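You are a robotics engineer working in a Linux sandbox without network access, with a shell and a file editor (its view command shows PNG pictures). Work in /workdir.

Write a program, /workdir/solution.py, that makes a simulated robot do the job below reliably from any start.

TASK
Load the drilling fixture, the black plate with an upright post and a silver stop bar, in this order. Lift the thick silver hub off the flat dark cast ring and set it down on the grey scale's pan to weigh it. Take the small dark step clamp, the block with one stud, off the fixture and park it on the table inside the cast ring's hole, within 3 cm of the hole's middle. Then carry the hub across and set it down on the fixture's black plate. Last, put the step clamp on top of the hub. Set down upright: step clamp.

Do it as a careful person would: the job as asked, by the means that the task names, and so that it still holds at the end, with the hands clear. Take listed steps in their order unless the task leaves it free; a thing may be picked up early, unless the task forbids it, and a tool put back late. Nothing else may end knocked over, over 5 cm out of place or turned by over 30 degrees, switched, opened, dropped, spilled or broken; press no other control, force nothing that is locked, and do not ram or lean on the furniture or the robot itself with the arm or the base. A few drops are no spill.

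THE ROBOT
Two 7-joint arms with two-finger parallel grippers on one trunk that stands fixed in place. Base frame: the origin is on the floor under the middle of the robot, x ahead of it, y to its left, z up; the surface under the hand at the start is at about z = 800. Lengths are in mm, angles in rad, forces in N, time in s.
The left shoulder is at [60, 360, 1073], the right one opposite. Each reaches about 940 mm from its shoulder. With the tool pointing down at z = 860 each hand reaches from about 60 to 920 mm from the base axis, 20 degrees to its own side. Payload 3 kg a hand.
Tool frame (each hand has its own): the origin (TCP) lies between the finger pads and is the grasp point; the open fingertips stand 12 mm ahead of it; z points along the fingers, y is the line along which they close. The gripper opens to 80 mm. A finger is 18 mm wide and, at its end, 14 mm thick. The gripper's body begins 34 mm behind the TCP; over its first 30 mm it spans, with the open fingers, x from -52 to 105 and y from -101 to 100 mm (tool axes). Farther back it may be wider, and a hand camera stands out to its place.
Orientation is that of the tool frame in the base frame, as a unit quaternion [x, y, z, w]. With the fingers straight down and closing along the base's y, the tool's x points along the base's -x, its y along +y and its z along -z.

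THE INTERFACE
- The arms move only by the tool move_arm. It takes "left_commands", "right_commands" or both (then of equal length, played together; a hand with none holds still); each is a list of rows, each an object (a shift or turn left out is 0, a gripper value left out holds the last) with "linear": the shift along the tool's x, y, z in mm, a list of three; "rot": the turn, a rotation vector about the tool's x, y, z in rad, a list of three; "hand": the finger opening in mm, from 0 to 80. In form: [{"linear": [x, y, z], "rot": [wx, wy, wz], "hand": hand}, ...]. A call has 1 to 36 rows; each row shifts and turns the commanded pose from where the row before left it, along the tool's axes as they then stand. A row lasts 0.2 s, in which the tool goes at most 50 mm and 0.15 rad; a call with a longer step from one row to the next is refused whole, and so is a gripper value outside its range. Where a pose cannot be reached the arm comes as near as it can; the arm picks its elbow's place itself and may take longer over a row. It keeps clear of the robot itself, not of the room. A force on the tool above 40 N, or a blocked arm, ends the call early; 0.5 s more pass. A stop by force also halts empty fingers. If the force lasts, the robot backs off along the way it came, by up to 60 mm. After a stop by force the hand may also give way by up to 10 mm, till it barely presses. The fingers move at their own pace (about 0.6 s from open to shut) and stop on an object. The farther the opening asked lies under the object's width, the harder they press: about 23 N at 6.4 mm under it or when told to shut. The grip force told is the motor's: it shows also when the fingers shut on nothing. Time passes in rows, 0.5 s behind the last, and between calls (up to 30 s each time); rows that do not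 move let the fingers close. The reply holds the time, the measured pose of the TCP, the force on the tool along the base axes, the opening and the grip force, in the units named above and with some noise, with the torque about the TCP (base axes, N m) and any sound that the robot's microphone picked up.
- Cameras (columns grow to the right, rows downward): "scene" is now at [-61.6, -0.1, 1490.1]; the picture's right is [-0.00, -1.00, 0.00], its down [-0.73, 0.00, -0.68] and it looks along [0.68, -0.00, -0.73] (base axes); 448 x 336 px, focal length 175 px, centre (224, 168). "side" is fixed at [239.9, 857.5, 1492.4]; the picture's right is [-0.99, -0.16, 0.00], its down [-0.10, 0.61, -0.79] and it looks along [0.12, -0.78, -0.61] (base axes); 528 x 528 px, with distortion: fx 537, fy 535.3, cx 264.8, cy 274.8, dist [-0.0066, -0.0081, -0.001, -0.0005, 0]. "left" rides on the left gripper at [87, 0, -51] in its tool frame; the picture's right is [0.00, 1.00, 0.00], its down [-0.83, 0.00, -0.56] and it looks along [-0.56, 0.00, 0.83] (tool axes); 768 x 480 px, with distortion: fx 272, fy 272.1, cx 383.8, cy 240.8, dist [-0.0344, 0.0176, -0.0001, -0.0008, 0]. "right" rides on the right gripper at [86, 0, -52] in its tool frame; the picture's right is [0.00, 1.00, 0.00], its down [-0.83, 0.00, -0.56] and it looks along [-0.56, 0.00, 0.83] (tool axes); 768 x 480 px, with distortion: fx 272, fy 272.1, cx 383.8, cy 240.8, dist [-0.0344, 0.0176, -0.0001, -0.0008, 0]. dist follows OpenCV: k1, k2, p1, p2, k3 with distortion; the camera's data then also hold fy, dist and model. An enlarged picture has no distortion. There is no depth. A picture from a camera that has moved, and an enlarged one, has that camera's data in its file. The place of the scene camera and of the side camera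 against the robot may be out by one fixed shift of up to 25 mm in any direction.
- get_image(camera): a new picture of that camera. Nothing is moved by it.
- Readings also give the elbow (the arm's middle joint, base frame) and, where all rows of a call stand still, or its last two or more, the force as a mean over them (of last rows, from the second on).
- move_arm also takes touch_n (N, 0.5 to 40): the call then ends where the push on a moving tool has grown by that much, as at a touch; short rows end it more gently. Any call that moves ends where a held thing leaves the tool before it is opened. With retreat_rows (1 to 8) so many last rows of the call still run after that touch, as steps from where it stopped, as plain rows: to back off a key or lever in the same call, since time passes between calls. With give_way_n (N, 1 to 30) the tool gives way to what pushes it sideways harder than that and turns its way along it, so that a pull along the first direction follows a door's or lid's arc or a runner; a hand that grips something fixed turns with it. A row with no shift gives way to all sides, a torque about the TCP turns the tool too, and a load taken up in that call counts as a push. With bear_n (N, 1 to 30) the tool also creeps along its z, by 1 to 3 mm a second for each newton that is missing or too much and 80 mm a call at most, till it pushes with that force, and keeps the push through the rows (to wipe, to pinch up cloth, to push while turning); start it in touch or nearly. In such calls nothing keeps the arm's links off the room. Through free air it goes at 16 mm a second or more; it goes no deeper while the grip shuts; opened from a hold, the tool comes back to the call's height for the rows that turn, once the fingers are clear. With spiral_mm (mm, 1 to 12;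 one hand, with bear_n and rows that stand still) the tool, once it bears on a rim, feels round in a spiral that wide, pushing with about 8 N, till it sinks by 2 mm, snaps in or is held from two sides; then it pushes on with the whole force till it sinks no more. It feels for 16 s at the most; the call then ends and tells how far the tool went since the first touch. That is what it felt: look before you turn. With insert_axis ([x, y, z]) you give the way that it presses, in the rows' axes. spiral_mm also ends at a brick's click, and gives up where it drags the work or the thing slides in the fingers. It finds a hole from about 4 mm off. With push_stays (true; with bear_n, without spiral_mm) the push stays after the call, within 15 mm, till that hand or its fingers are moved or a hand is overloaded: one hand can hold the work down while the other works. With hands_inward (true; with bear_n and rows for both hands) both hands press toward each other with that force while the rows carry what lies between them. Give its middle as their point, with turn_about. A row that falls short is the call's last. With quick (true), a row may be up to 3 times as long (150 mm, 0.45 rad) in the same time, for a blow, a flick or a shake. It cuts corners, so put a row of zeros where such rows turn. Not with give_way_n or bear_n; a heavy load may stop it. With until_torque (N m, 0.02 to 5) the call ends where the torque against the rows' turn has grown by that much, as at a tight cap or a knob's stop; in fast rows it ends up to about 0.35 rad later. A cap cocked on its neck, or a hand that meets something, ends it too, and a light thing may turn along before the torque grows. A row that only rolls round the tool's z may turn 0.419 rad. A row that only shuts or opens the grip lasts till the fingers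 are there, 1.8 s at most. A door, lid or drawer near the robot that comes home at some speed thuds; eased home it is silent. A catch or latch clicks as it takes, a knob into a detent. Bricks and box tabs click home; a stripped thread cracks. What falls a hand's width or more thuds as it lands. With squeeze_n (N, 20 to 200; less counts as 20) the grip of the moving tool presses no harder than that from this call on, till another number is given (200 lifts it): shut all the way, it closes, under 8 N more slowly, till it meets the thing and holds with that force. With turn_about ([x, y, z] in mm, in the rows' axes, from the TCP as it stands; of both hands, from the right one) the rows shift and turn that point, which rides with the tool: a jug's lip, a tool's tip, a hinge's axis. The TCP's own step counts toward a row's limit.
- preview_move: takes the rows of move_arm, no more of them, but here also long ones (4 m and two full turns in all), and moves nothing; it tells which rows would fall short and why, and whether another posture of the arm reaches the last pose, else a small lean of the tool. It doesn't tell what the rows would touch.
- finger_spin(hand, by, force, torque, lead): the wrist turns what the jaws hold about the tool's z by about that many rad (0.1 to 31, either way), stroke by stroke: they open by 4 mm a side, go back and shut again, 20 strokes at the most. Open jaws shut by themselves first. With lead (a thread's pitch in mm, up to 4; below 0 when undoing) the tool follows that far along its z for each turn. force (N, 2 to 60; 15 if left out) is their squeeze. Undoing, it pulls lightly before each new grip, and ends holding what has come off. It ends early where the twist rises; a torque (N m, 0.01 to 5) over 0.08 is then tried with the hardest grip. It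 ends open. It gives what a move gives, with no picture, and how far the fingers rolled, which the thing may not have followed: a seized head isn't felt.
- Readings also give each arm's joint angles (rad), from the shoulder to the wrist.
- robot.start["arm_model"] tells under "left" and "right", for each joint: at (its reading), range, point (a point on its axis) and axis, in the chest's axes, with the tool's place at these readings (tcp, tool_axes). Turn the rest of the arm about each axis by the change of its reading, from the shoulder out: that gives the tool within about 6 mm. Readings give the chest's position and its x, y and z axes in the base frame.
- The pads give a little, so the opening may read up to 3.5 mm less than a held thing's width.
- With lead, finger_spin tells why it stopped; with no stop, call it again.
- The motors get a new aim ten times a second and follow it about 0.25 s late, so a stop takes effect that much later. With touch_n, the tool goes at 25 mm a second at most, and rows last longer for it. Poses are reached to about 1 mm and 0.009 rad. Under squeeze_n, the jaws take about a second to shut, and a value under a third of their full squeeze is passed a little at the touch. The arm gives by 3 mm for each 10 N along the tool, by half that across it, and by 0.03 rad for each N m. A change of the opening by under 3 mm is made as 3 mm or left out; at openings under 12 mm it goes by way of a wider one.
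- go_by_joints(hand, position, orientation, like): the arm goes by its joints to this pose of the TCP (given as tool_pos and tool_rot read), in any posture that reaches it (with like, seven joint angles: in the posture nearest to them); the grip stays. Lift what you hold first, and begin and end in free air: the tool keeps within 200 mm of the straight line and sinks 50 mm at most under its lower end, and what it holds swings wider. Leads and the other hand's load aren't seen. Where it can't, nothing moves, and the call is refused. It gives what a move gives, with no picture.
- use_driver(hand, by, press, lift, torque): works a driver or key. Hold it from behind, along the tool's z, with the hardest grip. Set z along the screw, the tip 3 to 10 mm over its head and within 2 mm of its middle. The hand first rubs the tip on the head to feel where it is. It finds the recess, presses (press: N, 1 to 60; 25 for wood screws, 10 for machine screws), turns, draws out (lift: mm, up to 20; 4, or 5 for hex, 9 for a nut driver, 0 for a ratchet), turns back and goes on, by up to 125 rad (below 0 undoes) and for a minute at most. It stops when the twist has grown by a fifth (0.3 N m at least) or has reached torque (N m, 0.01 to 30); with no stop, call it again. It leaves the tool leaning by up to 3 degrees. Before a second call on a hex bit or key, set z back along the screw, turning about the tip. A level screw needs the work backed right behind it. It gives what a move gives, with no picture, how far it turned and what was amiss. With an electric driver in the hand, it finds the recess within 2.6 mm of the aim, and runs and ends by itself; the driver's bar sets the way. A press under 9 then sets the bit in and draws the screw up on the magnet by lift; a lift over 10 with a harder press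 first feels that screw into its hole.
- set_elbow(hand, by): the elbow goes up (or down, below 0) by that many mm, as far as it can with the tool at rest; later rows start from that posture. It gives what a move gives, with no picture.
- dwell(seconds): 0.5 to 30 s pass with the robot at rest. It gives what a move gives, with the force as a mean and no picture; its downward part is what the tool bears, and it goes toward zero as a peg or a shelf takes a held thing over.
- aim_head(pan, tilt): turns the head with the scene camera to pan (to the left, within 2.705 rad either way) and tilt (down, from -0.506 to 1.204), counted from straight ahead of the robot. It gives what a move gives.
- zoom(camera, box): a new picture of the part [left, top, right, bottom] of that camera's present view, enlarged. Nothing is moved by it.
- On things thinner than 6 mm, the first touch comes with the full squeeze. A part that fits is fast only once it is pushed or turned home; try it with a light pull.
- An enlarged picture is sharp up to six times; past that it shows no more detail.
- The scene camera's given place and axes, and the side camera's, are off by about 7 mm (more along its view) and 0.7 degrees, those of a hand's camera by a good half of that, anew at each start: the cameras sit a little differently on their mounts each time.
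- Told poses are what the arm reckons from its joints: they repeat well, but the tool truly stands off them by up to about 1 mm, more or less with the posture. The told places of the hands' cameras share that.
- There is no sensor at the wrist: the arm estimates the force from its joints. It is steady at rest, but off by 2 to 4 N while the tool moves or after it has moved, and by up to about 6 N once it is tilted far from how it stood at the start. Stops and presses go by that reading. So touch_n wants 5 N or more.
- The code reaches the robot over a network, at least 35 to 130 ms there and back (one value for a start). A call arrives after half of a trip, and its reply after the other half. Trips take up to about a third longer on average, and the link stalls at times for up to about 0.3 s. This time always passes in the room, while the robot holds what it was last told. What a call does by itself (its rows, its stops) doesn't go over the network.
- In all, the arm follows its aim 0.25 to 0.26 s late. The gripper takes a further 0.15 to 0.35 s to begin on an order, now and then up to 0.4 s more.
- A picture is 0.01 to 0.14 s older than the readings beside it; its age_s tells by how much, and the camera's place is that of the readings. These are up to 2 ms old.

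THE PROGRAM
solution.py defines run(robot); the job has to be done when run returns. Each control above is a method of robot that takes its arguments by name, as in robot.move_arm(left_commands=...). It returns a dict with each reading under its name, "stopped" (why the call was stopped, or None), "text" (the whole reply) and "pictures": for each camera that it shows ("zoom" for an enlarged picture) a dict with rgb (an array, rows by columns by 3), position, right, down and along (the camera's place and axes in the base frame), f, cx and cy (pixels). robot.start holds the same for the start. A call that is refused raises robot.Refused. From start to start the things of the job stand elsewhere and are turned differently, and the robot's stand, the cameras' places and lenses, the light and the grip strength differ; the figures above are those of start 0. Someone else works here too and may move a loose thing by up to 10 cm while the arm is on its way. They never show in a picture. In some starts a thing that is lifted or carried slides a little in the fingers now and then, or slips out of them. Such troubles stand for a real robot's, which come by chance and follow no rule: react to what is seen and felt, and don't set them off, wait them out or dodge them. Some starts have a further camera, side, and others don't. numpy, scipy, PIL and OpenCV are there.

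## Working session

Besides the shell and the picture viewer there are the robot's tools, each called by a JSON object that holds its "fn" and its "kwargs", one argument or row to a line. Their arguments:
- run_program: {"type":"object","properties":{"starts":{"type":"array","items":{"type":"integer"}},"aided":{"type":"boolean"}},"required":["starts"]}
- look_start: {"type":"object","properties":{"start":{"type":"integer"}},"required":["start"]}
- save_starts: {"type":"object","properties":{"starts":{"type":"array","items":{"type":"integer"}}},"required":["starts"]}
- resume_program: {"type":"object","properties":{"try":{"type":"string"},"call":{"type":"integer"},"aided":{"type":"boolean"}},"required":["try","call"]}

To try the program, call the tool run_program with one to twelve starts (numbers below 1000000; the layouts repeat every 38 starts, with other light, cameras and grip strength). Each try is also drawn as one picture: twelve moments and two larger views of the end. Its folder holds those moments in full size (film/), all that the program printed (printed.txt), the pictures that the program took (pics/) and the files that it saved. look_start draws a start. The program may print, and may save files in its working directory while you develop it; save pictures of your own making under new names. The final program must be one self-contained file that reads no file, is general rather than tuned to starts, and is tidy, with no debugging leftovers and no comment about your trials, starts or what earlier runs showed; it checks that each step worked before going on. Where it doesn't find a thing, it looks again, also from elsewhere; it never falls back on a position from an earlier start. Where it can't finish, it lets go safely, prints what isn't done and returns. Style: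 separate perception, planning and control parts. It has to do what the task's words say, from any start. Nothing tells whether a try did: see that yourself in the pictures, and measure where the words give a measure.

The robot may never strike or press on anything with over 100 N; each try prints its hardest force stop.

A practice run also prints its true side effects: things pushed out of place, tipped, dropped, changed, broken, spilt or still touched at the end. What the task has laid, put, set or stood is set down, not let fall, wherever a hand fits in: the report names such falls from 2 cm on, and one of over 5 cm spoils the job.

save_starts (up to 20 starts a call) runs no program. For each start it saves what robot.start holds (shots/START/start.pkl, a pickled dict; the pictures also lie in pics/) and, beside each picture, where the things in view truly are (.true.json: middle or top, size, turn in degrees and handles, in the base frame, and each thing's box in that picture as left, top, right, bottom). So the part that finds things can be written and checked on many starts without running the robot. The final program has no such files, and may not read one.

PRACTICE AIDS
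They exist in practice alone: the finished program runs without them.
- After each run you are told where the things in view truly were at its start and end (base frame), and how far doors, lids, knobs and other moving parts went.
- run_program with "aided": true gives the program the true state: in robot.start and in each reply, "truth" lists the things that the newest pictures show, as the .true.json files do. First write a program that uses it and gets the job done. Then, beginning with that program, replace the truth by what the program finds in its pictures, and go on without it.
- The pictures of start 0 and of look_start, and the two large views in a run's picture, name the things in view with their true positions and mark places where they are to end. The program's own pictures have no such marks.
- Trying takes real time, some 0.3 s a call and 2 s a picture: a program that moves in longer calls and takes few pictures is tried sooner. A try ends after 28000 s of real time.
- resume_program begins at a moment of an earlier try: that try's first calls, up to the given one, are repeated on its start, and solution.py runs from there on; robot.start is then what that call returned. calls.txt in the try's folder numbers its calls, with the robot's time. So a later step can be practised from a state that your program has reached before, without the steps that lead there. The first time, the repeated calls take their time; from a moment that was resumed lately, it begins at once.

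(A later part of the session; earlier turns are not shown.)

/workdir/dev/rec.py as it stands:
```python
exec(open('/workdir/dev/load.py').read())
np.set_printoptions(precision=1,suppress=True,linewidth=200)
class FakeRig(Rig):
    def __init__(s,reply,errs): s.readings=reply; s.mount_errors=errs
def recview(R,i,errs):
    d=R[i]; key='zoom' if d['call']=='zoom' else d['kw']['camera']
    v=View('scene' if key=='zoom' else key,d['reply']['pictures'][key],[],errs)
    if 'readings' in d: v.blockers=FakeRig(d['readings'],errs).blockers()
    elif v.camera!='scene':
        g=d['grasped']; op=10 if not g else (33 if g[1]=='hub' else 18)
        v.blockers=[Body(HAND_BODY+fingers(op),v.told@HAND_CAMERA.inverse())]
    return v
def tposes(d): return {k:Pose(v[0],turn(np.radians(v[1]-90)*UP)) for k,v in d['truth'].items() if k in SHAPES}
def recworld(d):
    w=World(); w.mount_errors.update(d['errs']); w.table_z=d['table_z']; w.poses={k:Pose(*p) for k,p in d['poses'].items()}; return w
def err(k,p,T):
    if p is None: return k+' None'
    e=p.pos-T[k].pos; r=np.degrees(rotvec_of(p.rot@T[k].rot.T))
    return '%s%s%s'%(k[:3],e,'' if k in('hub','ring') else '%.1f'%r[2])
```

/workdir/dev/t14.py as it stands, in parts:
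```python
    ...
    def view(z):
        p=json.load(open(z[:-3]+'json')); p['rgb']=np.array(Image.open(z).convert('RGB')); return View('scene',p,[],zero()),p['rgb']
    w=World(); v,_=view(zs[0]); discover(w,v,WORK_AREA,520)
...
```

View /workdir/m1.png

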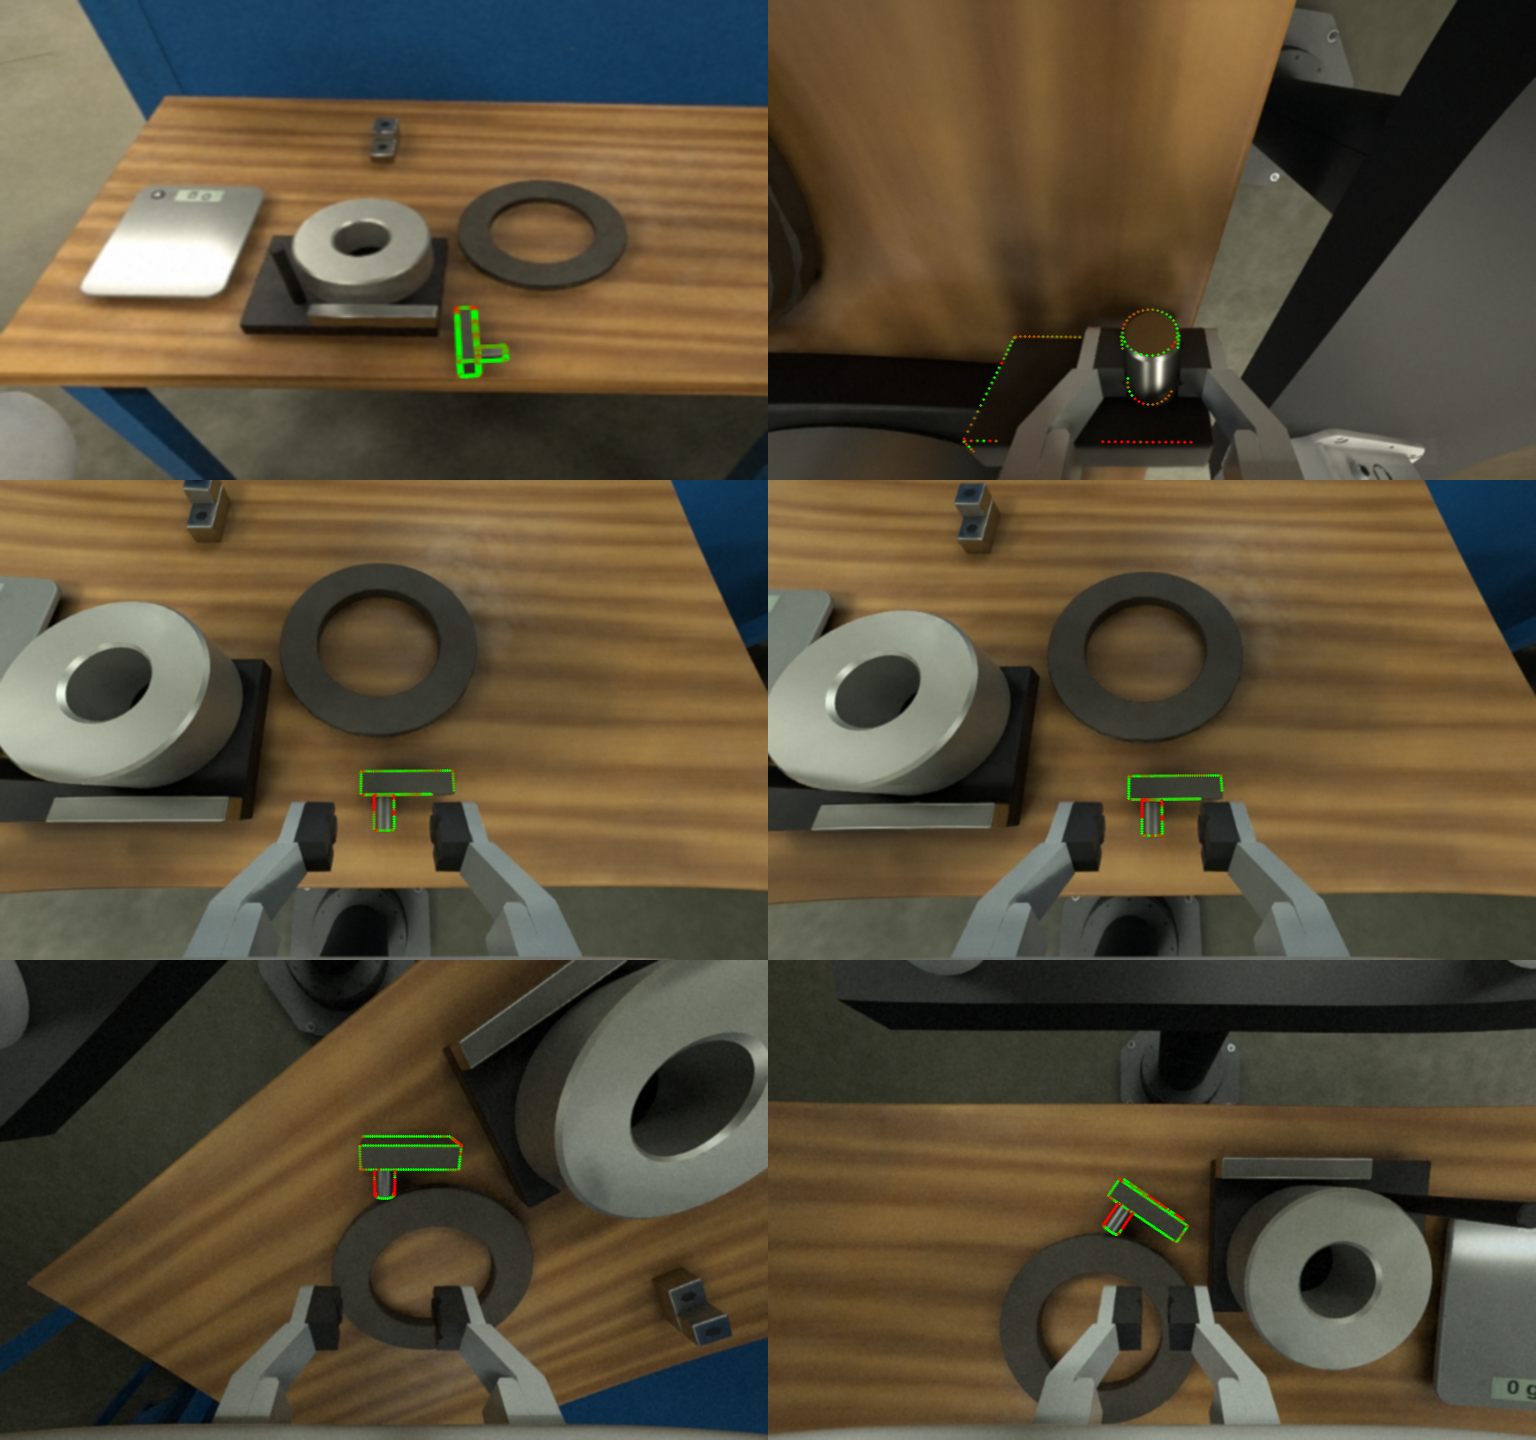

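```bash
cd /workdir; sed -i "s/View('scene',p,\[\],zero())/View('scene',p,[Body(HAND_BODY,Pose(np.array([0,0,5000.])))],zero())/; s/m1.png/m2.png/" dev/t14.py; python dev/t14.py 019
```

```text
runs/019_start1001 clamp to ring middle 2.3 mm (m0.85), hub to pan middle 0.3 mm (m0.70) 6 zooms
runs/019_start1002 clamp to ring middle 0.6 mm (m0.87), hub to pan middle 1.5 mm (m0.71) 6 zooms
runs/019_start1003 clamp to ring middle 0.1 mm (m0.87), hub to pan middle 2.2 mm (m0.69) 7 zooms
runs/019_start1004 clamp to ring middle 1.5 mm (m0.84), hub to pan middle 1.7 mm (m0.66) 6 zooms
runs/019_start1005 clamp to ring middle 0.8 mm (m0.86), hub to pan middle 33.8 mm (m0.67) 7 zooms
runs/019_start1006 clamp to ring middle 1.8 mm (m0.85), hub to pan middle 37.4 mm (m0.73) 8 zooms
runs/019_start1007 clamp to ring middle 0.9 mm (m0.88), hub to pan middle 0.9 mm (m0.71) 7 zooms
runs/019_start1008 clamp to ring middle 1.1 mm (m0.87), hub to pan middle 2.0 mm (m0.68) 7 zooms
runs/019_start1009 not measured
runs/019_start1010 clamp to ring middle 1.1 mm (m0.84), hub to pan middle 1.2 mm (m0.69) 7 zooms
runs/019_start1011 clamp to ring middle 1.5 mm (m0.89), hub to pan middle 0.5 mm (m0.65) 6 zooms
runs/019_start1012 clamp to ring middle 1.4 mm (m0.88), hub to pan middle 3.2 mm (m0.71) 6 zooms
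```

View /workdir/m2.png

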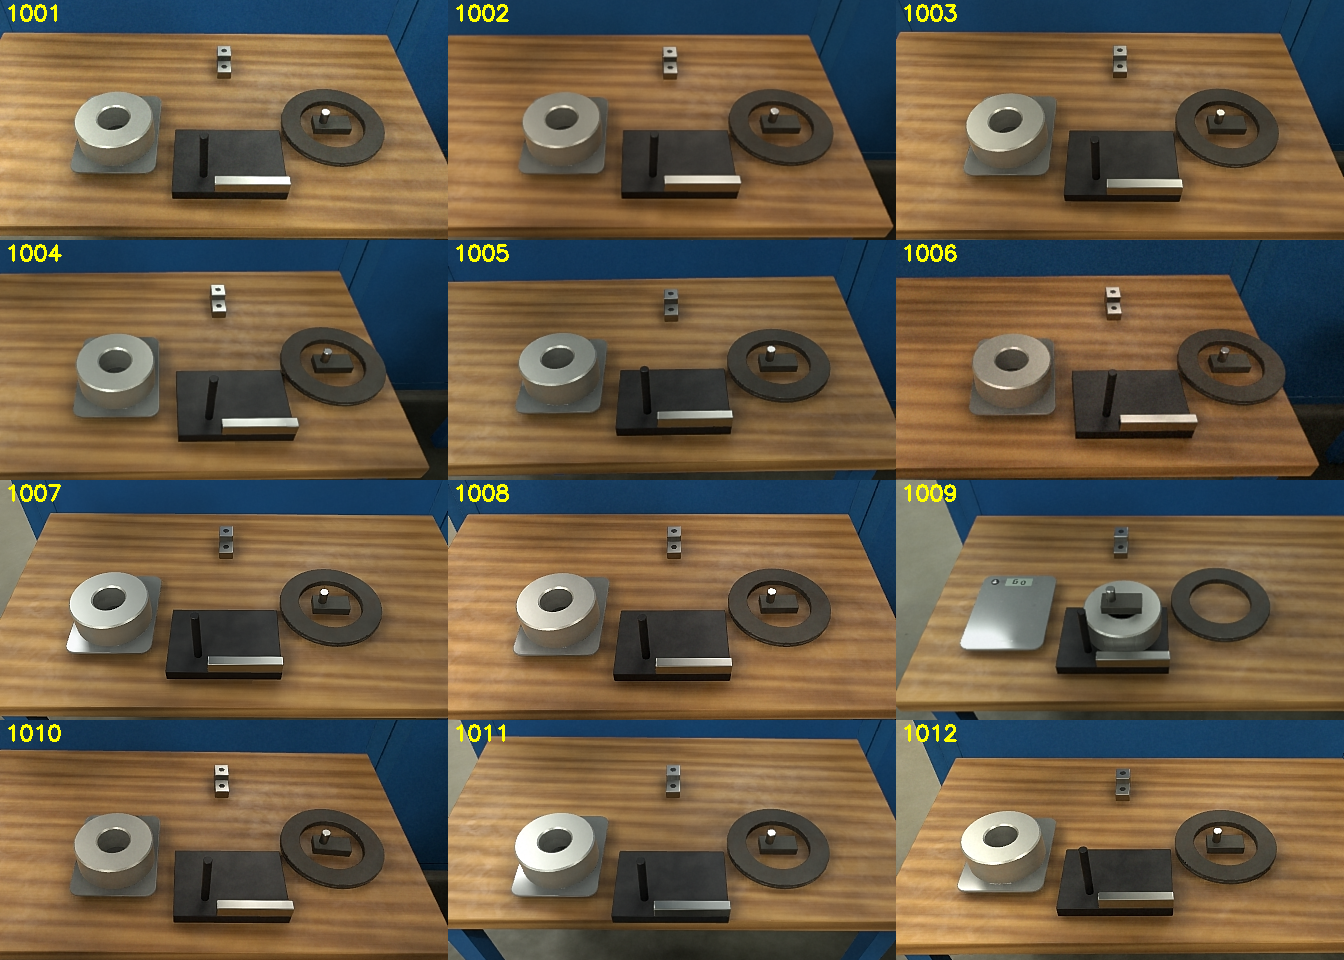

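```bash
cd /workdir; head -30 runs/019_start1006/calls.txt | tr '\n' ';'; echo; head -30 runs/019_start1005/calls.txt | tr '\n' ';'; ls runs/019_start1009/pics/*zoom.png runs/019_start1006/pics/*zoom.png
```

```text
1 1.4 s move_arm;2 5.0 s move_arm;3 6.2 s aim_head;4 6.3 s get_image;5 6.4 s zoom;6 19.9 s move_arm;7 20.0 s get_image;8 23.3 s move_arm;9 23.4 s get_image;10 27.9 s move_arm;11 28.0 s get_image;12 31.6 s move_arm;13 34.3 s move_arm;14 34.4 s get_image;15 37.5 s move_arm;16 37.6 s get_image;17 42.0 s move_arm;18 42.1 s get_image;19 61.6 s move_arm;20 61.7 s zoom;21 62.4 s preview_move;22 65.0 s move_arm;23 65.1 s get_image;24 68.4 s move_arm;25 68.5 s get_image;26 71.5 s move_arm;27 77.1 s move_arm;28 78.8 s move_arm;29 78.9 s get_image;30 85.5 s move_arm;
1 2.1 s move_arm;2 5.4 s move_arm;3 6.5 s aim_head;4 6.5 s get_image;5 6.6 s zoom;6 20.6 s move_arm;7 20.6 s get_image;8 24.4 s move_arm;9 24.4 s get_image;10 28.8 s move_arm;11 28.8 s get_image;12 32.6 s move_arm;13 36.8 s move_arm;14 36.8 s get_image;15 39.8 s move_arm;16 39.9 s get_image;17 45.0 s move_arm;18 45.0 s get_image;19 69.3 s move_arm;20 69.4 s zoom;21 70.8 s preview_move;22 74.3 s move_arm;23 74.3 s get_image;24 78.4 s move_arm;25 78.5 s get_image;26 81.4 s move_arm;27 86.9 s move_arm;28 88.5 s move_arm;29 88.5 s get_image;30 92.0 s move_arm;runs/019_start1006/pics/006_zoom.png
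runs/019_start1006/pics/026_zoom.png
runs/019_start1006/pics/060_zoom.png
runs/019_start1006/pics/071_zoom.png
runs/019_start1006/pics/075_zoom.png
runs/019_start1006/pics/086_zoom.png
runs/019_start1006/pics/110_zoom.png
runs/019_start1006/pics/134_zoom.png
runs/019_start1009/pics/006_zoom.png
runs/019_start1009/pics/026_zoom.png
runs/019_start1009/pics/058_zoom.png
runs/019_start1009/pics/082_zoom.png
runs/019_start1009/pics/107_zoom.png
runs/019_start1009/pics/131_zoom.png
```

```bash
cd /workdir; for s in 1003 1007 1008 1006; do ls runs/019_start$s/pics/*.png | xargs -n1 basename | sed 's/.png//' | awk -F_ '$1>54 && $1<112' | tr '\n' ' '; echo; done
python - <<'EOF'
import cv2,numpy as np,glob
def seq(s,a,n):
    fs=[f for f in sorted(glob.glob('runs/019_start%d/pics/*.png'%s))]
    zs=[i for i,f in enumerate(fs) if 'zoom' in f]
    return fs[zs[a]:zs[a]+n]
rows=[seq(1010,2,6),seq(1003,2,6),seq(1007,2,6),seq(1008,2,6),seq(1006,2,8)[2:],seq(1009,3,1)]
out=[]
for r in rows:
    ims=[cv2.putText(cv2.resize(cv2.imread(f),(320,210)),f.split('start')[1].replace('/pics/',' ')[:-4],(3,14),0,0.5,(0,255,255),1) for f in r]
    ims+=[ims[0]*0]*(6-len(ims)); out.append(np.hstack(ims))
cv2.imwrite('m1.png',np.vstack(out))
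EOF
```

```text
056_right 059_zoom 062_right 065_right 069_right 072_right 074_right 080_right 082_zoom 086_left 088_left 093_left 095_left 097_left 100_left 104_left 106_zoom 110_right 
056_zoom 060_right 062_right 065_right 067_zoom 071_right 073_right 078_right 080_right 082_right 088_right 091_zoom 094_left 096_left 101_left 104_left 106_left 108_left 
056_zoom 060_right 062_right 065_right 067_zoom 071_right 073_right 078_right 080_right 082_right 085_right 090_right 093_zoom 096_left 098_left 103_left 106_left 108_left 110_left 
057_right 060_zoom 063_right 066_right 070_right 071_zoom 074_right 075_zoom 077_right 083_right 086_zoom 089_right 092_right 097_right 099_right 101_right 104_right 108_right 110_zoom 
```

View /workdir/m1.png

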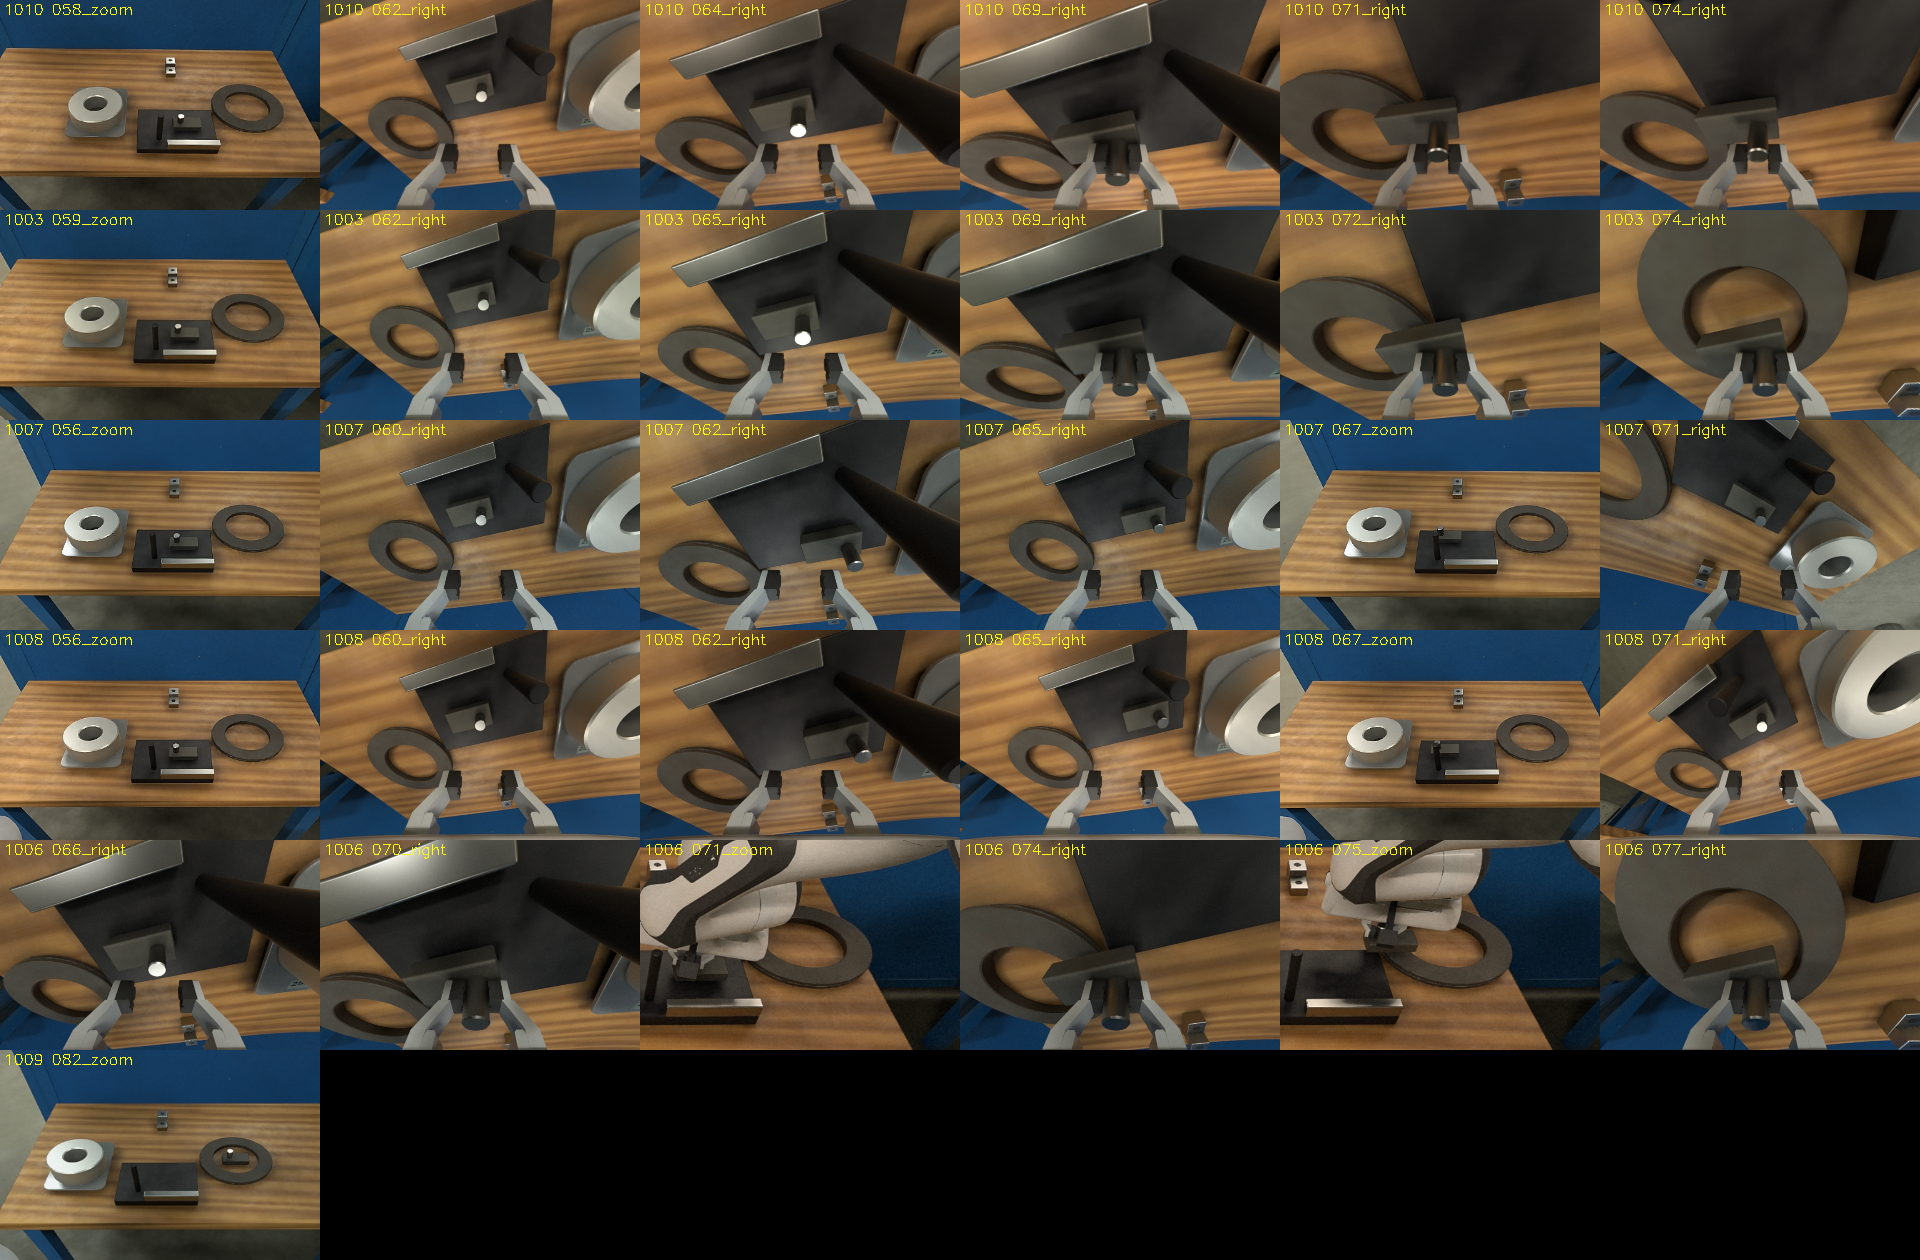

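{"fn": "run_program", "kwargs": {
  "starts": [1013,1014,1015,1016,1017,1018,1019,1020,1021,1022,1023,1024],
  "aided": false
}}

```text
start 1013: the program ran to its end; ended at 227 s after 107 calls; force stops 0; side effects: none; picture: runs/020_start1013/film.png
truly, at the start (base frame, mm): aluminium hub middle [550.0, -262.0, 846.0], turned 90.0 degrees; parts scale pan top [502.0, 198.0, 818.0], turned 90.0 degrees; step clamp middle [450.0, -62.0, 850.0], turned 90.0 degrees; long wooden table top [600.0, 25.0, 800.0], turned 90.0 degrees; drilling fixture middle [440.0, -32.0, 870.0], turned 90.0 degrees; cast ring blank middle [550.0, -262.0, 808.0], turned 90.0 degrees; parts scale tare button middle [606.0, 253.0, 819.0], slid to -0.0 (shut 0.0, open 2.0); parts scale middle [520.0, 198.0, 809.0], turned 90.0 degrees; spare chuck jaw middle [750.0, -32.0, 820.0], turned 90.0 degrees
truly, at the end (base frame, mm): aluminium hub middle [464.0, -52.0, 855.0], turned 90.0 degrees; parts scale pan top [502.0, 198.0, 818.0], turned 90.0 degrees; step clamp middle [464.0, -51.0, 910.0], turned 90.0 degrees; long wooden table top [600.0, 25.0, 800.0], turned 90.0 degrees; drilling fixture middle [440.0, -32.0, 870.0], turned 90.0 degrees
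truly, parts that move: parts scale tare button slides from 0 (shut) to 2 (open) mm: -0 at the start, -0 to -0 on the way, -0 at the end
done: weigh the hub on the scale
done: park the clamp in the ring's hole
done: set the hub on the fixture's plate
done: put the clamp on the hub

start 1014: the program ran to its end; ended at 233 s after 107 calls; force stops 0; side effects: none; picture: runs/020_start1014/film.png
truly, at the start (base frame, mm): aluminium hub middle [600.0, -86.0, 846.0], turned 90.0 degrees; parts scale pan top [552.0, 374.0, 818.0], turned 90.0 degrees; step clamp middle [500.0, 114.0, 850.0], turned 90.0 degrees; long wooden table top [650.0, 25.0, 800.0], turned 90.0 degrees; drilling fixture middle [490.0, 144.0, 870.0], turned 90.0 degrees; parts scale middle [570.0, 374.0, 809.0], turned 90.0 degrees; cast ring blank middle [600.0, -86.0, 808.0], turned 90.0 degrees; parts scale tare button middle [656.0, 429.0, 819.0], slid to -0.0 (shut 0.0, open 2.0)
truly, at the end (base frame, mm): aluminium hub middle [514.0, 126.0, 855.0], turned 90.0 degrees; parts scale pan top [552.0, 374.0, 818.0], turned 90.0 degrees; step clamp middle [514.0, 125.0, 910.0], turned 90.0 degrees; long wooden table top [650.0, 25.0, 800.0], turned 90.0 degrees; drilling fixture middle [490.0, 144.0, 870.0], turned 90.0 degrees; parts scale middle [570.0, 374.0, 809.0], turned 90.0 degrees
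truly, parts that move: parts scale tare button slides from 0 (shut) to 2 (open) mm: -0 at the start, -0 to -0 on the way, -0 at the end
done: weigh the hub on the scale
done: park the clamp in the ring's hole
done: set the hub on the fixture's plate
done: put the clamp on the hub

start 1015: the program ran to its end; ended at 229 s after 108 calls; force stops 0; side effects: none; picture: runs/020_start1015/film.png
truly, at the start (base frame, mm): aluminium hub middle [600.0, -75.0, 846.0], turned 90.0 degrees; parts scale pan top [552.0, 385.0, 818.0], turned 90.0 degrees; step clamp middle [500.0, 125.0, 850.0], turned 90.0 degrees; long wooden table top [650.0, -25.0, 800.0], turned 90.0 degrees; drilling fixture middle [490.0, 155.0, 870.0], turned 90.0 degrees; parts scale middle [570.0, 385.0, 809.0], turned 90.0 degrees; parts scale tare button middle [656.0, 440.0, 819.0], slid to -0.0 (shut 0.0, open 2.0); cast ring blank middle [600.0, -75.0, 808.0], turned 90.0 degrees
truly, at the end (base frame, mm): aluminium hub middle [514.0, 136.0, 855.0], turned 90.0 degrees; parts scale pan top [552.0, 385.0, 818.0], turned 90.0 degrees; step clamp middle [513.0, 135.0, 910.0], turned 89.0 degrees; long wooden table top [650.0, -25.0, 800.0], turned 90.0 degrees; drilling fixture middle [490.0, 155.0, 870.0], turned 90.0 degrees; parts scale middle [570.0, 385.0, 809.0], turned 90.0 degrees
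truly, parts that move: parts scale tare button slides from 0 (shut) to 2 (open) mm: -0 at the start, -0 to -0 on the way, -0 at the end
done: weigh the hub on the scale
done: park the clamp in the ring's hole
done: set the hub on the fixture's plate
done: put the clamp on the hub

start 1016: the program ran to its end; ended at 229 s after 105 calls; force stops 0; side effects: none; picture: runs/020_start1016/film.png
truly, at the start (base frame, mm): aluminium hub middle [600.0, -395.0, 846.0], turned 90.0 degrees; parts scale pan top [552.0, 65.0, 818.0], turned 90.0 degrees; step clamp middle [500.0, -195.0, 850.0], turned 90.0 degrees; long wooden table top [650.0, 25.0, 800.0], turned 90.0 degrees; drilling fixture middle [490.0, -165.0, 870.0], turned 90.0 degrees; cast ring blank middle [600.0, -395.0, 808.0], turned 90.0 degrees; parts scale middle [570.0, 65.0, 809.0], turned 90.0 degrees; parts scale tare button middle [656.0, 120.0, 819.0], slid to -0.0 (shut 0.0, open 2.0)
truly, at the end (base frame, mm): aluminium hub middle [515.0, -183.0, 855.0], turned 90.0 degrees; parts scale pan top [552.0, 65.0, 818.0], turned 90.0 degrees; step clamp middle [515.0, -183.0, 910.0], turned 89.0 degrees; long wooden table top [650.0, 25.0, 800.0], turned 90.0 degrees; drilling fixture middle [490.0, -165.0, 870.0], turned 90.0 degrees; cast ring blank middle [600.0, -395.0, 808.0], turned 90.0 degrees
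truly, parts that move: parts scale tare button slides from 0 (shut) to 2 (open) mm: -0 at the start, -0 to -0 on the way, -0 at the end
done: weigh the hub on the scale
done: park the clamp in the ring's hole
done: set the hub on the fixture's plate
done: put the clamp on the hub

start 1017: the program ran to its end; ended at 232 s after 107 calls; force stops 0; side effects: none; picture: runs/020_start1017/film.png
truly, at the start (base frame, mm): aluminium hub middle [600.0, -83.0, 846.0], turned 90.0 degrees; parts scale pan top [552.0, 377.0, 818.0], turned 90.0 degrees; step clamp middle [500.0, 117.0, 850.0], turned 90.0 degrees; long wooden table top [650.0, -25.0, 800.0], turned 90.0 degrees; drilling fixture middle [490.0, 147.0, 870.0], turned 90.0 degrees; parts scale middle [570.0, 377.0, 809.0], turned 90.0 degrees; cast ring blank middle [600.0, -83.0, 808.0], turned 90.0 degrees; parts scale tare button middle [656.0, 432.0, 819.0], slid to -0.0 (shut 0.0, open 2.0)
truly, at the end (base frame, mm): aluminium hub middle [514.0, 130.0, 855.0], turned 90.0 degrees; parts scale pan top [552.0, 377.0, 818.0], turned 90.0 degrees; step clamp middle [514.0, 129.0, 910.0], turned 89.0 degrees; long wooden table top [650.0, -25.0, 800.0], turned 90.0 degrees; drilling fixture middle [490.0, 147.0, 870.0], turned 90.0 degrees; parts scale middle [570.0, 377.0, 809.0], turned 90.0 degrees
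truly, parts that move: parts scale tare button slides from 0 (shut) to 2 (open) mm: -0 at the start, -0 to -0 on the way, -0 at the end
done: weigh the hub on the scale
done: park the clamp in the ring's hole
done: set the hub on the fixture's plate
done: put the clamp on the hub

start 1018: the program ran to its end; ended at 274 s after 123 calls; force stops 0; side effects: none; picture: runs/020_start1018/film.png
truly, at the start (base frame, mm): aluminium hub middle [663.0, -205.0, 846.0], turned 90.0 degrees; parts scale pan top [615.0, 255.0, 818.0], turned 90.0 degrees; step clamp middle [563.0, -5.0, 850.0], turned 90.0 degrees; long wooden table top [650.0, 25.0, 800.0], turned 90.0 degrees; drilling fixture middle [553.0, 25.0, 870.0], turned 90.0 degrees; parts scale middle [633.0, 255.0, 809.0], turned 90.0 degrees; parts scale tare button middle [719.0, 310.0, 819.0], slid to -0.0 (shut 0.0, open 2.0); spare chuck jaw middle [863.0, 25.0, 820.0], turned 90.0 degrees; cast ring blank middle [663.0, -205.0, 808.0], turned 90.0 degrees
truly, at the end (base frame, mm): aluminium hub middle [579.0, 6.0, 855.0], turned 91.0 degrees; parts scale pan top [615.0, 255.0, 818.0], turned 90.0 degrees; step clamp middle [578.0, 6.0, 910.0], turned 90.0 degrees; long wooden table top [650.0, 25.0, 800.0], turned 90.0 degrees; drilling fixture middle [553.0, 25.0, 870.0], turned 90.0 degrees
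truly, parts that move: parts scale tare button slides from 0 (shut) to 2 (open) mm: -0 at the start, -0 to -0 on the way, -0 at the end
done: weigh the hub on the scale
done: park the clamp in the ring's hole
done: set the hub on the fixture's plate
done: put the clamp on the hub

start 1019: the program ran to its end; ended at 259 s after 118 calls; force stops 0; side effects: none; picture: runs/020_start1019/film.png
truly, at the start (base frame, mm): aluminium hub middle [474.0, -255.0, 846.0], turned 90.0 degrees; parts scale pan top [426.0, 205.0, 818.0], turned 90.0 degrees; step clamp middle [374.0, -55.0, 850.0], turned 90.0 degrees; long wooden table top [600.0, -25.0, 800.0], turned 90.0 degrees; drilling fixture middle [364.0, -25.0, 870.0], turned 90.0 degrees; cast ring blank middle [474.0, -255.0, 808.0], turned 90.0 degrees; parts scale middle [444.0, 205.0, 809.0], turned 90.0 degrees; parts scale tare button middle [530.0, 260.0, 819.0], slid to -0.0 (shut 0.0, open 2.0); spare chuck jaw middle [674.0, -25.0, 820.0], turned 90.0 degrees
truly, at the end (base frame, mm): aluminium hub middle [389.0, -44.0, 855.0], turned 90.0 degrees; parts scale pan top [426.0, 205.0, 818.0], turned 90.0 degrees; step clamp middle [389.0, -43.0, 910.0], turned 90.0 degrees; long wooden table top [600.0, -25.0, 800.0], turned 90.0 degrees; drilling fixture middle [364.0, -25.0, 870.0], turned 90.0 degrees
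truly, parts that move: parts scale tare button slides from 0 (shut) to 2 (open) mm: -0 at the start, -0 to -0 on the way, -0 at the end
done: weigh the hub on the scale
park the clamp in the ring's hole: the clamp is not where it was
done: park the clamp in the ring's hole
done: set the hub on the fixture's plate
done: put the clamp on the hub

start 1020: the program ran to its end; ended at 281 s after 135 calls; force stops 0; side effects: none; picture: runs/020_start1020/film.png
truly, at the start (base frame, mm): aluminium hub middle [600.0, -392.0, 846.0], turned 90.0 degrees; parts scale pan top [552.0, 68.0, 818.0], turned 90.0 degrees; step clamp middle [500.0, -192.0, 850.0], turned 90.0 degrees; long wooden table top [650.0, 25.0, 800.0], turned 90.0 degrees; drilling fixture middle [490.0, -162.0, 870.0], turned 90.0 degrees; cast ring blank middle [600.0, -392.0, 808.0], turned 90.0 degrees; parts scale middle [570.0, 68.0, 809.0], turned 90.0 degrees; parts scale tare button middle [656.0, 123.0, 819.0], slid to -0.0 (shut 0.0, open 2.0)
truly, at the end (base frame, mm): aluminium hub middle [516.0, -180.0, 855.0], turned 91.0 degrees; parts scale pan top [552.0, 68.0, 818.0], turned 90.0 degrees; step clamp middle [515.0, -180.0, 910.0], turned 89.0 degrees; long wooden table top [650.0, 25.0, 800.0], turned 90.0 degrees; drilling fixture middle [490.0, -162.0, 870.0], turned 90.0 degrees; cast ring blank middle [600.0, -392.0, 808.0], turned 90.0 degrees
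truly, parts that move: parts scale tare button slides from 0 (shut) to 2 (open) mm: -0 at the start, -0 to -0 on the way, -0 at the end
done: weigh the hub on the scale
park the clamp in the ring's hole: the clamp is not where it was
park the clamp in the ring's hole: the clamp slipped out of the fingers
done: park the clamp in the ring's hole
done: set the hub on the fixture's plate
done: put the clamp on the hub

start 1021: the program ran to its end; ended at 225 s after 105 calls; force stops 0; side effects: none; picture: runs/020_start1021/film.png
truly, at the start (base frame, mm): aluminium hub middle [650.0, -274.0, 846.0], turned 90.0 degrees; parts scale pan top [602.0, 186.0, 818.0], turned 90.0 degrees; step clamp middle [550.0, -74.0, 850.0], turned 90.0 degrees; long wooden table top [700.0, 25.0, 800.0], turned 90.0 degrees; drilling fixture middle [540.0, -44.0, 870.0], turned 90.0 degrees; cast ring blank middle [650.0, -274.0, 808.0], turned 90.0 degrees; parts scale middle [620.0, 186.0, 809.0], turned 90.0 degrees; parts scale tare button middle [706.0, 241.0, 819.0], slid to -0.0 (shut 0.0, open 2.0)
truly, at the end (base frame, mm): aluminium hub middle [566.0, -62.0, 855.0], turned 89.0 degrees; parts scale pan top [602.0, 186.0, 818.0], turned 90.0 degrees; step clamp middle [565.0, -64.0, 910.0], turned 90.0 degrees; long wooden table top [700.0, 25.0, 800.0], turned 90.0 degrees; drilling fixture middle [540.0, -44.0, 870.0], turned 90.0 degrees
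truly, parts that move: parts scale tare button slides from 0 (shut) to 2 (open) mm: -0 at the start, -0 to -0 on the way, -0 at the end
done: weigh the hub on the scale
done: park the clamp in the ring's hole
done: set the hub on the fixture's plate
done: put the clamp on the hub

start 1022: the program ran to its end; ended at 251 s after 116 calls; force stops 0; side effects: none; picture: runs/020_start1022/film.png
truly, at the start (base frame, mm): aluminium hub middle [550.0, -292.0, 846.0], turned 90.0 degrees; parts scale pan top [502.0, 168.0, 818.0], turned 90.0 degrees; step clamp middle [450.0, -92.0, 850.0], turned 90.0 degrees; long wooden table top [600.0, -25.0, 800.0], turned 90.0 degrees; drilling fixture middle [440.0, -62.0, 870.0], turned 90.0 degrees; cast ring blank middle [550.0, -292.0, 808.0], turned 90.0 degrees; parts scale middle [520.0, 168.0, 809.0], turned 90.0 degrees; parts scale tare button middle [606.0, 223.0, 819.0], slid to -0.0 (shut 0.0, open 2.0); spare chuck jaw middle [750.0, -62.0, 820.0], turned 90.0 degrees
truly, at the end (base frame, mm): aluminium hub middle [466.0, -82.0, 855.0], turned 90.0 degrees; parts scale pan top [502.0, 168.0, 818.0], turned 90.0 degrees; step clamp middle [465.0, -81.0, 910.0], turned 89.0 degrees; long wooden table top [600.0, -25.0, 800.0], turned 90.0 degrees; drilling fixture middle [440.0, -62.0, 870.0], turned 90.0 degrees
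truly, parts that move: parts scale tare button slides from 0 (shut) to 2 (open) mm: -0 at the start, -0 to -0 on the way, -0 at the end
done: weigh the hub on the scale
park the clamp in the ring's hole: the clamp is not where it was
done: park the clamp in the ring's hole
done: set the hub on the fixture's plate
done: put the clamp on the hub

start 1023: the program ran to its end; ended at 246 s after 120 calls; force stops 0; side effects: none; picture: runs/020_start1023/film.png
truly, at the start (base frame, mm): aluminium hub middle [608.0, -255.0, 846.0], turned 90.0 degrees; parts scale pan top [560.0, 205.0, 818.0], turned 90.0 degrees; step clamp middle [508.0, -55.0, 850.0], turned 90.0 degrees; long wooden table top [700.0, -25.0, 800.0], turned 90.0 degrees; drilling fixture middle [498.0, -25.0, 870.0], turned 90.0 degrees; parts scale tare button middle [664.0, 260.0, 819.0], slid to -0.0 (shut 0.0, open 2.0); parts scale middle [578.0, 205.0, 809.0], turned 90.0 degrees; cast ring blank middle [608.0, -255.0, 808.0], turned 90.0 degrees; spare chuck jaw middle [808.0, -25.0, 820.0], turned 90.0 degrees
truly, at the end (base frame, mm): aluminium hub middle [522.0, -44.0, 855.0], turned 90.0 degrees; parts scale pan top [560.0, 205.0, 818.0], turned 90.0 degrees; step clamp middle [522.0, -43.0, 910.0], turned 89.0 degrees; long wooden table top [700.0, -25.0, 800.0], turned 90.0 degrees; drilling fixture middle [498.0, -25.0, 870.0], turned 90.0 degrees
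truly, parts that move: parts scale tare button slides from 0 (shut) to 2 (open) mm: -0 at the start, -0 to -0 on the way, -0 at the end
done: weigh the hub on the scale
done: park the clamp in the ring's hole
done: set the hub on the fixture's plate
done: put the clamp on the hub

start 1024: the program ran to its end; ended at 245 s after 105 calls; force stops 0; side effects: none; picture: runs/020_start1024/film.png
truly, at the start (base frame, mm): aluminium hub middle [650.0, -254.0, 846.0], turned 90.0 degrees; parts scale pan top [602.0, 206.0, 818.0], turned 90.0 degrees; step clamp middle [550.0, -54.0, 850.0], turned 90.0 degrees; long wooden table top [700.0, 75.0, 800.0], turned 90.0 degrees; drilling fixture middle [540.0, -24.0, 870.0], turned 90.0 degrees; parts scale middle [620.0, 206.0, 809.0], turned 90.0 degrees; parts scale tare button middle [706.0, 261.0, 819.0], slid to -0.0 (shut 0.0, open 2.0); cast ring blank middle [650.0, -254.0, 808.0], turned 90.0 degrees
truly, at the end (base frame, mm): aluminium hub middle [566.0, -42.0, 855.0], turned 90.0 degrees; parts scale pan top [602.0, 206.0, 818.0], turned 90.0 degrees; step clamp middle [566.0, -43.0, 910.0], turned 89.0 degrees; long wooden table top [700.0, 75.0, 800.0], turned 90.0 degrees; drilling fixture middle [540.0, -24.0, 870.0], turned 90.0 degrees
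truly, parts that move: parts scale tare button slides from 0 (shut) to 2 (open) mm: -0 at the start, -0 to -0 on the way, -0 at the end
done: weigh the hub on the scale
done: park the clamp in the ring's hole
done: set the hub on the fixture's plate
done: put the clamp on the hub
```

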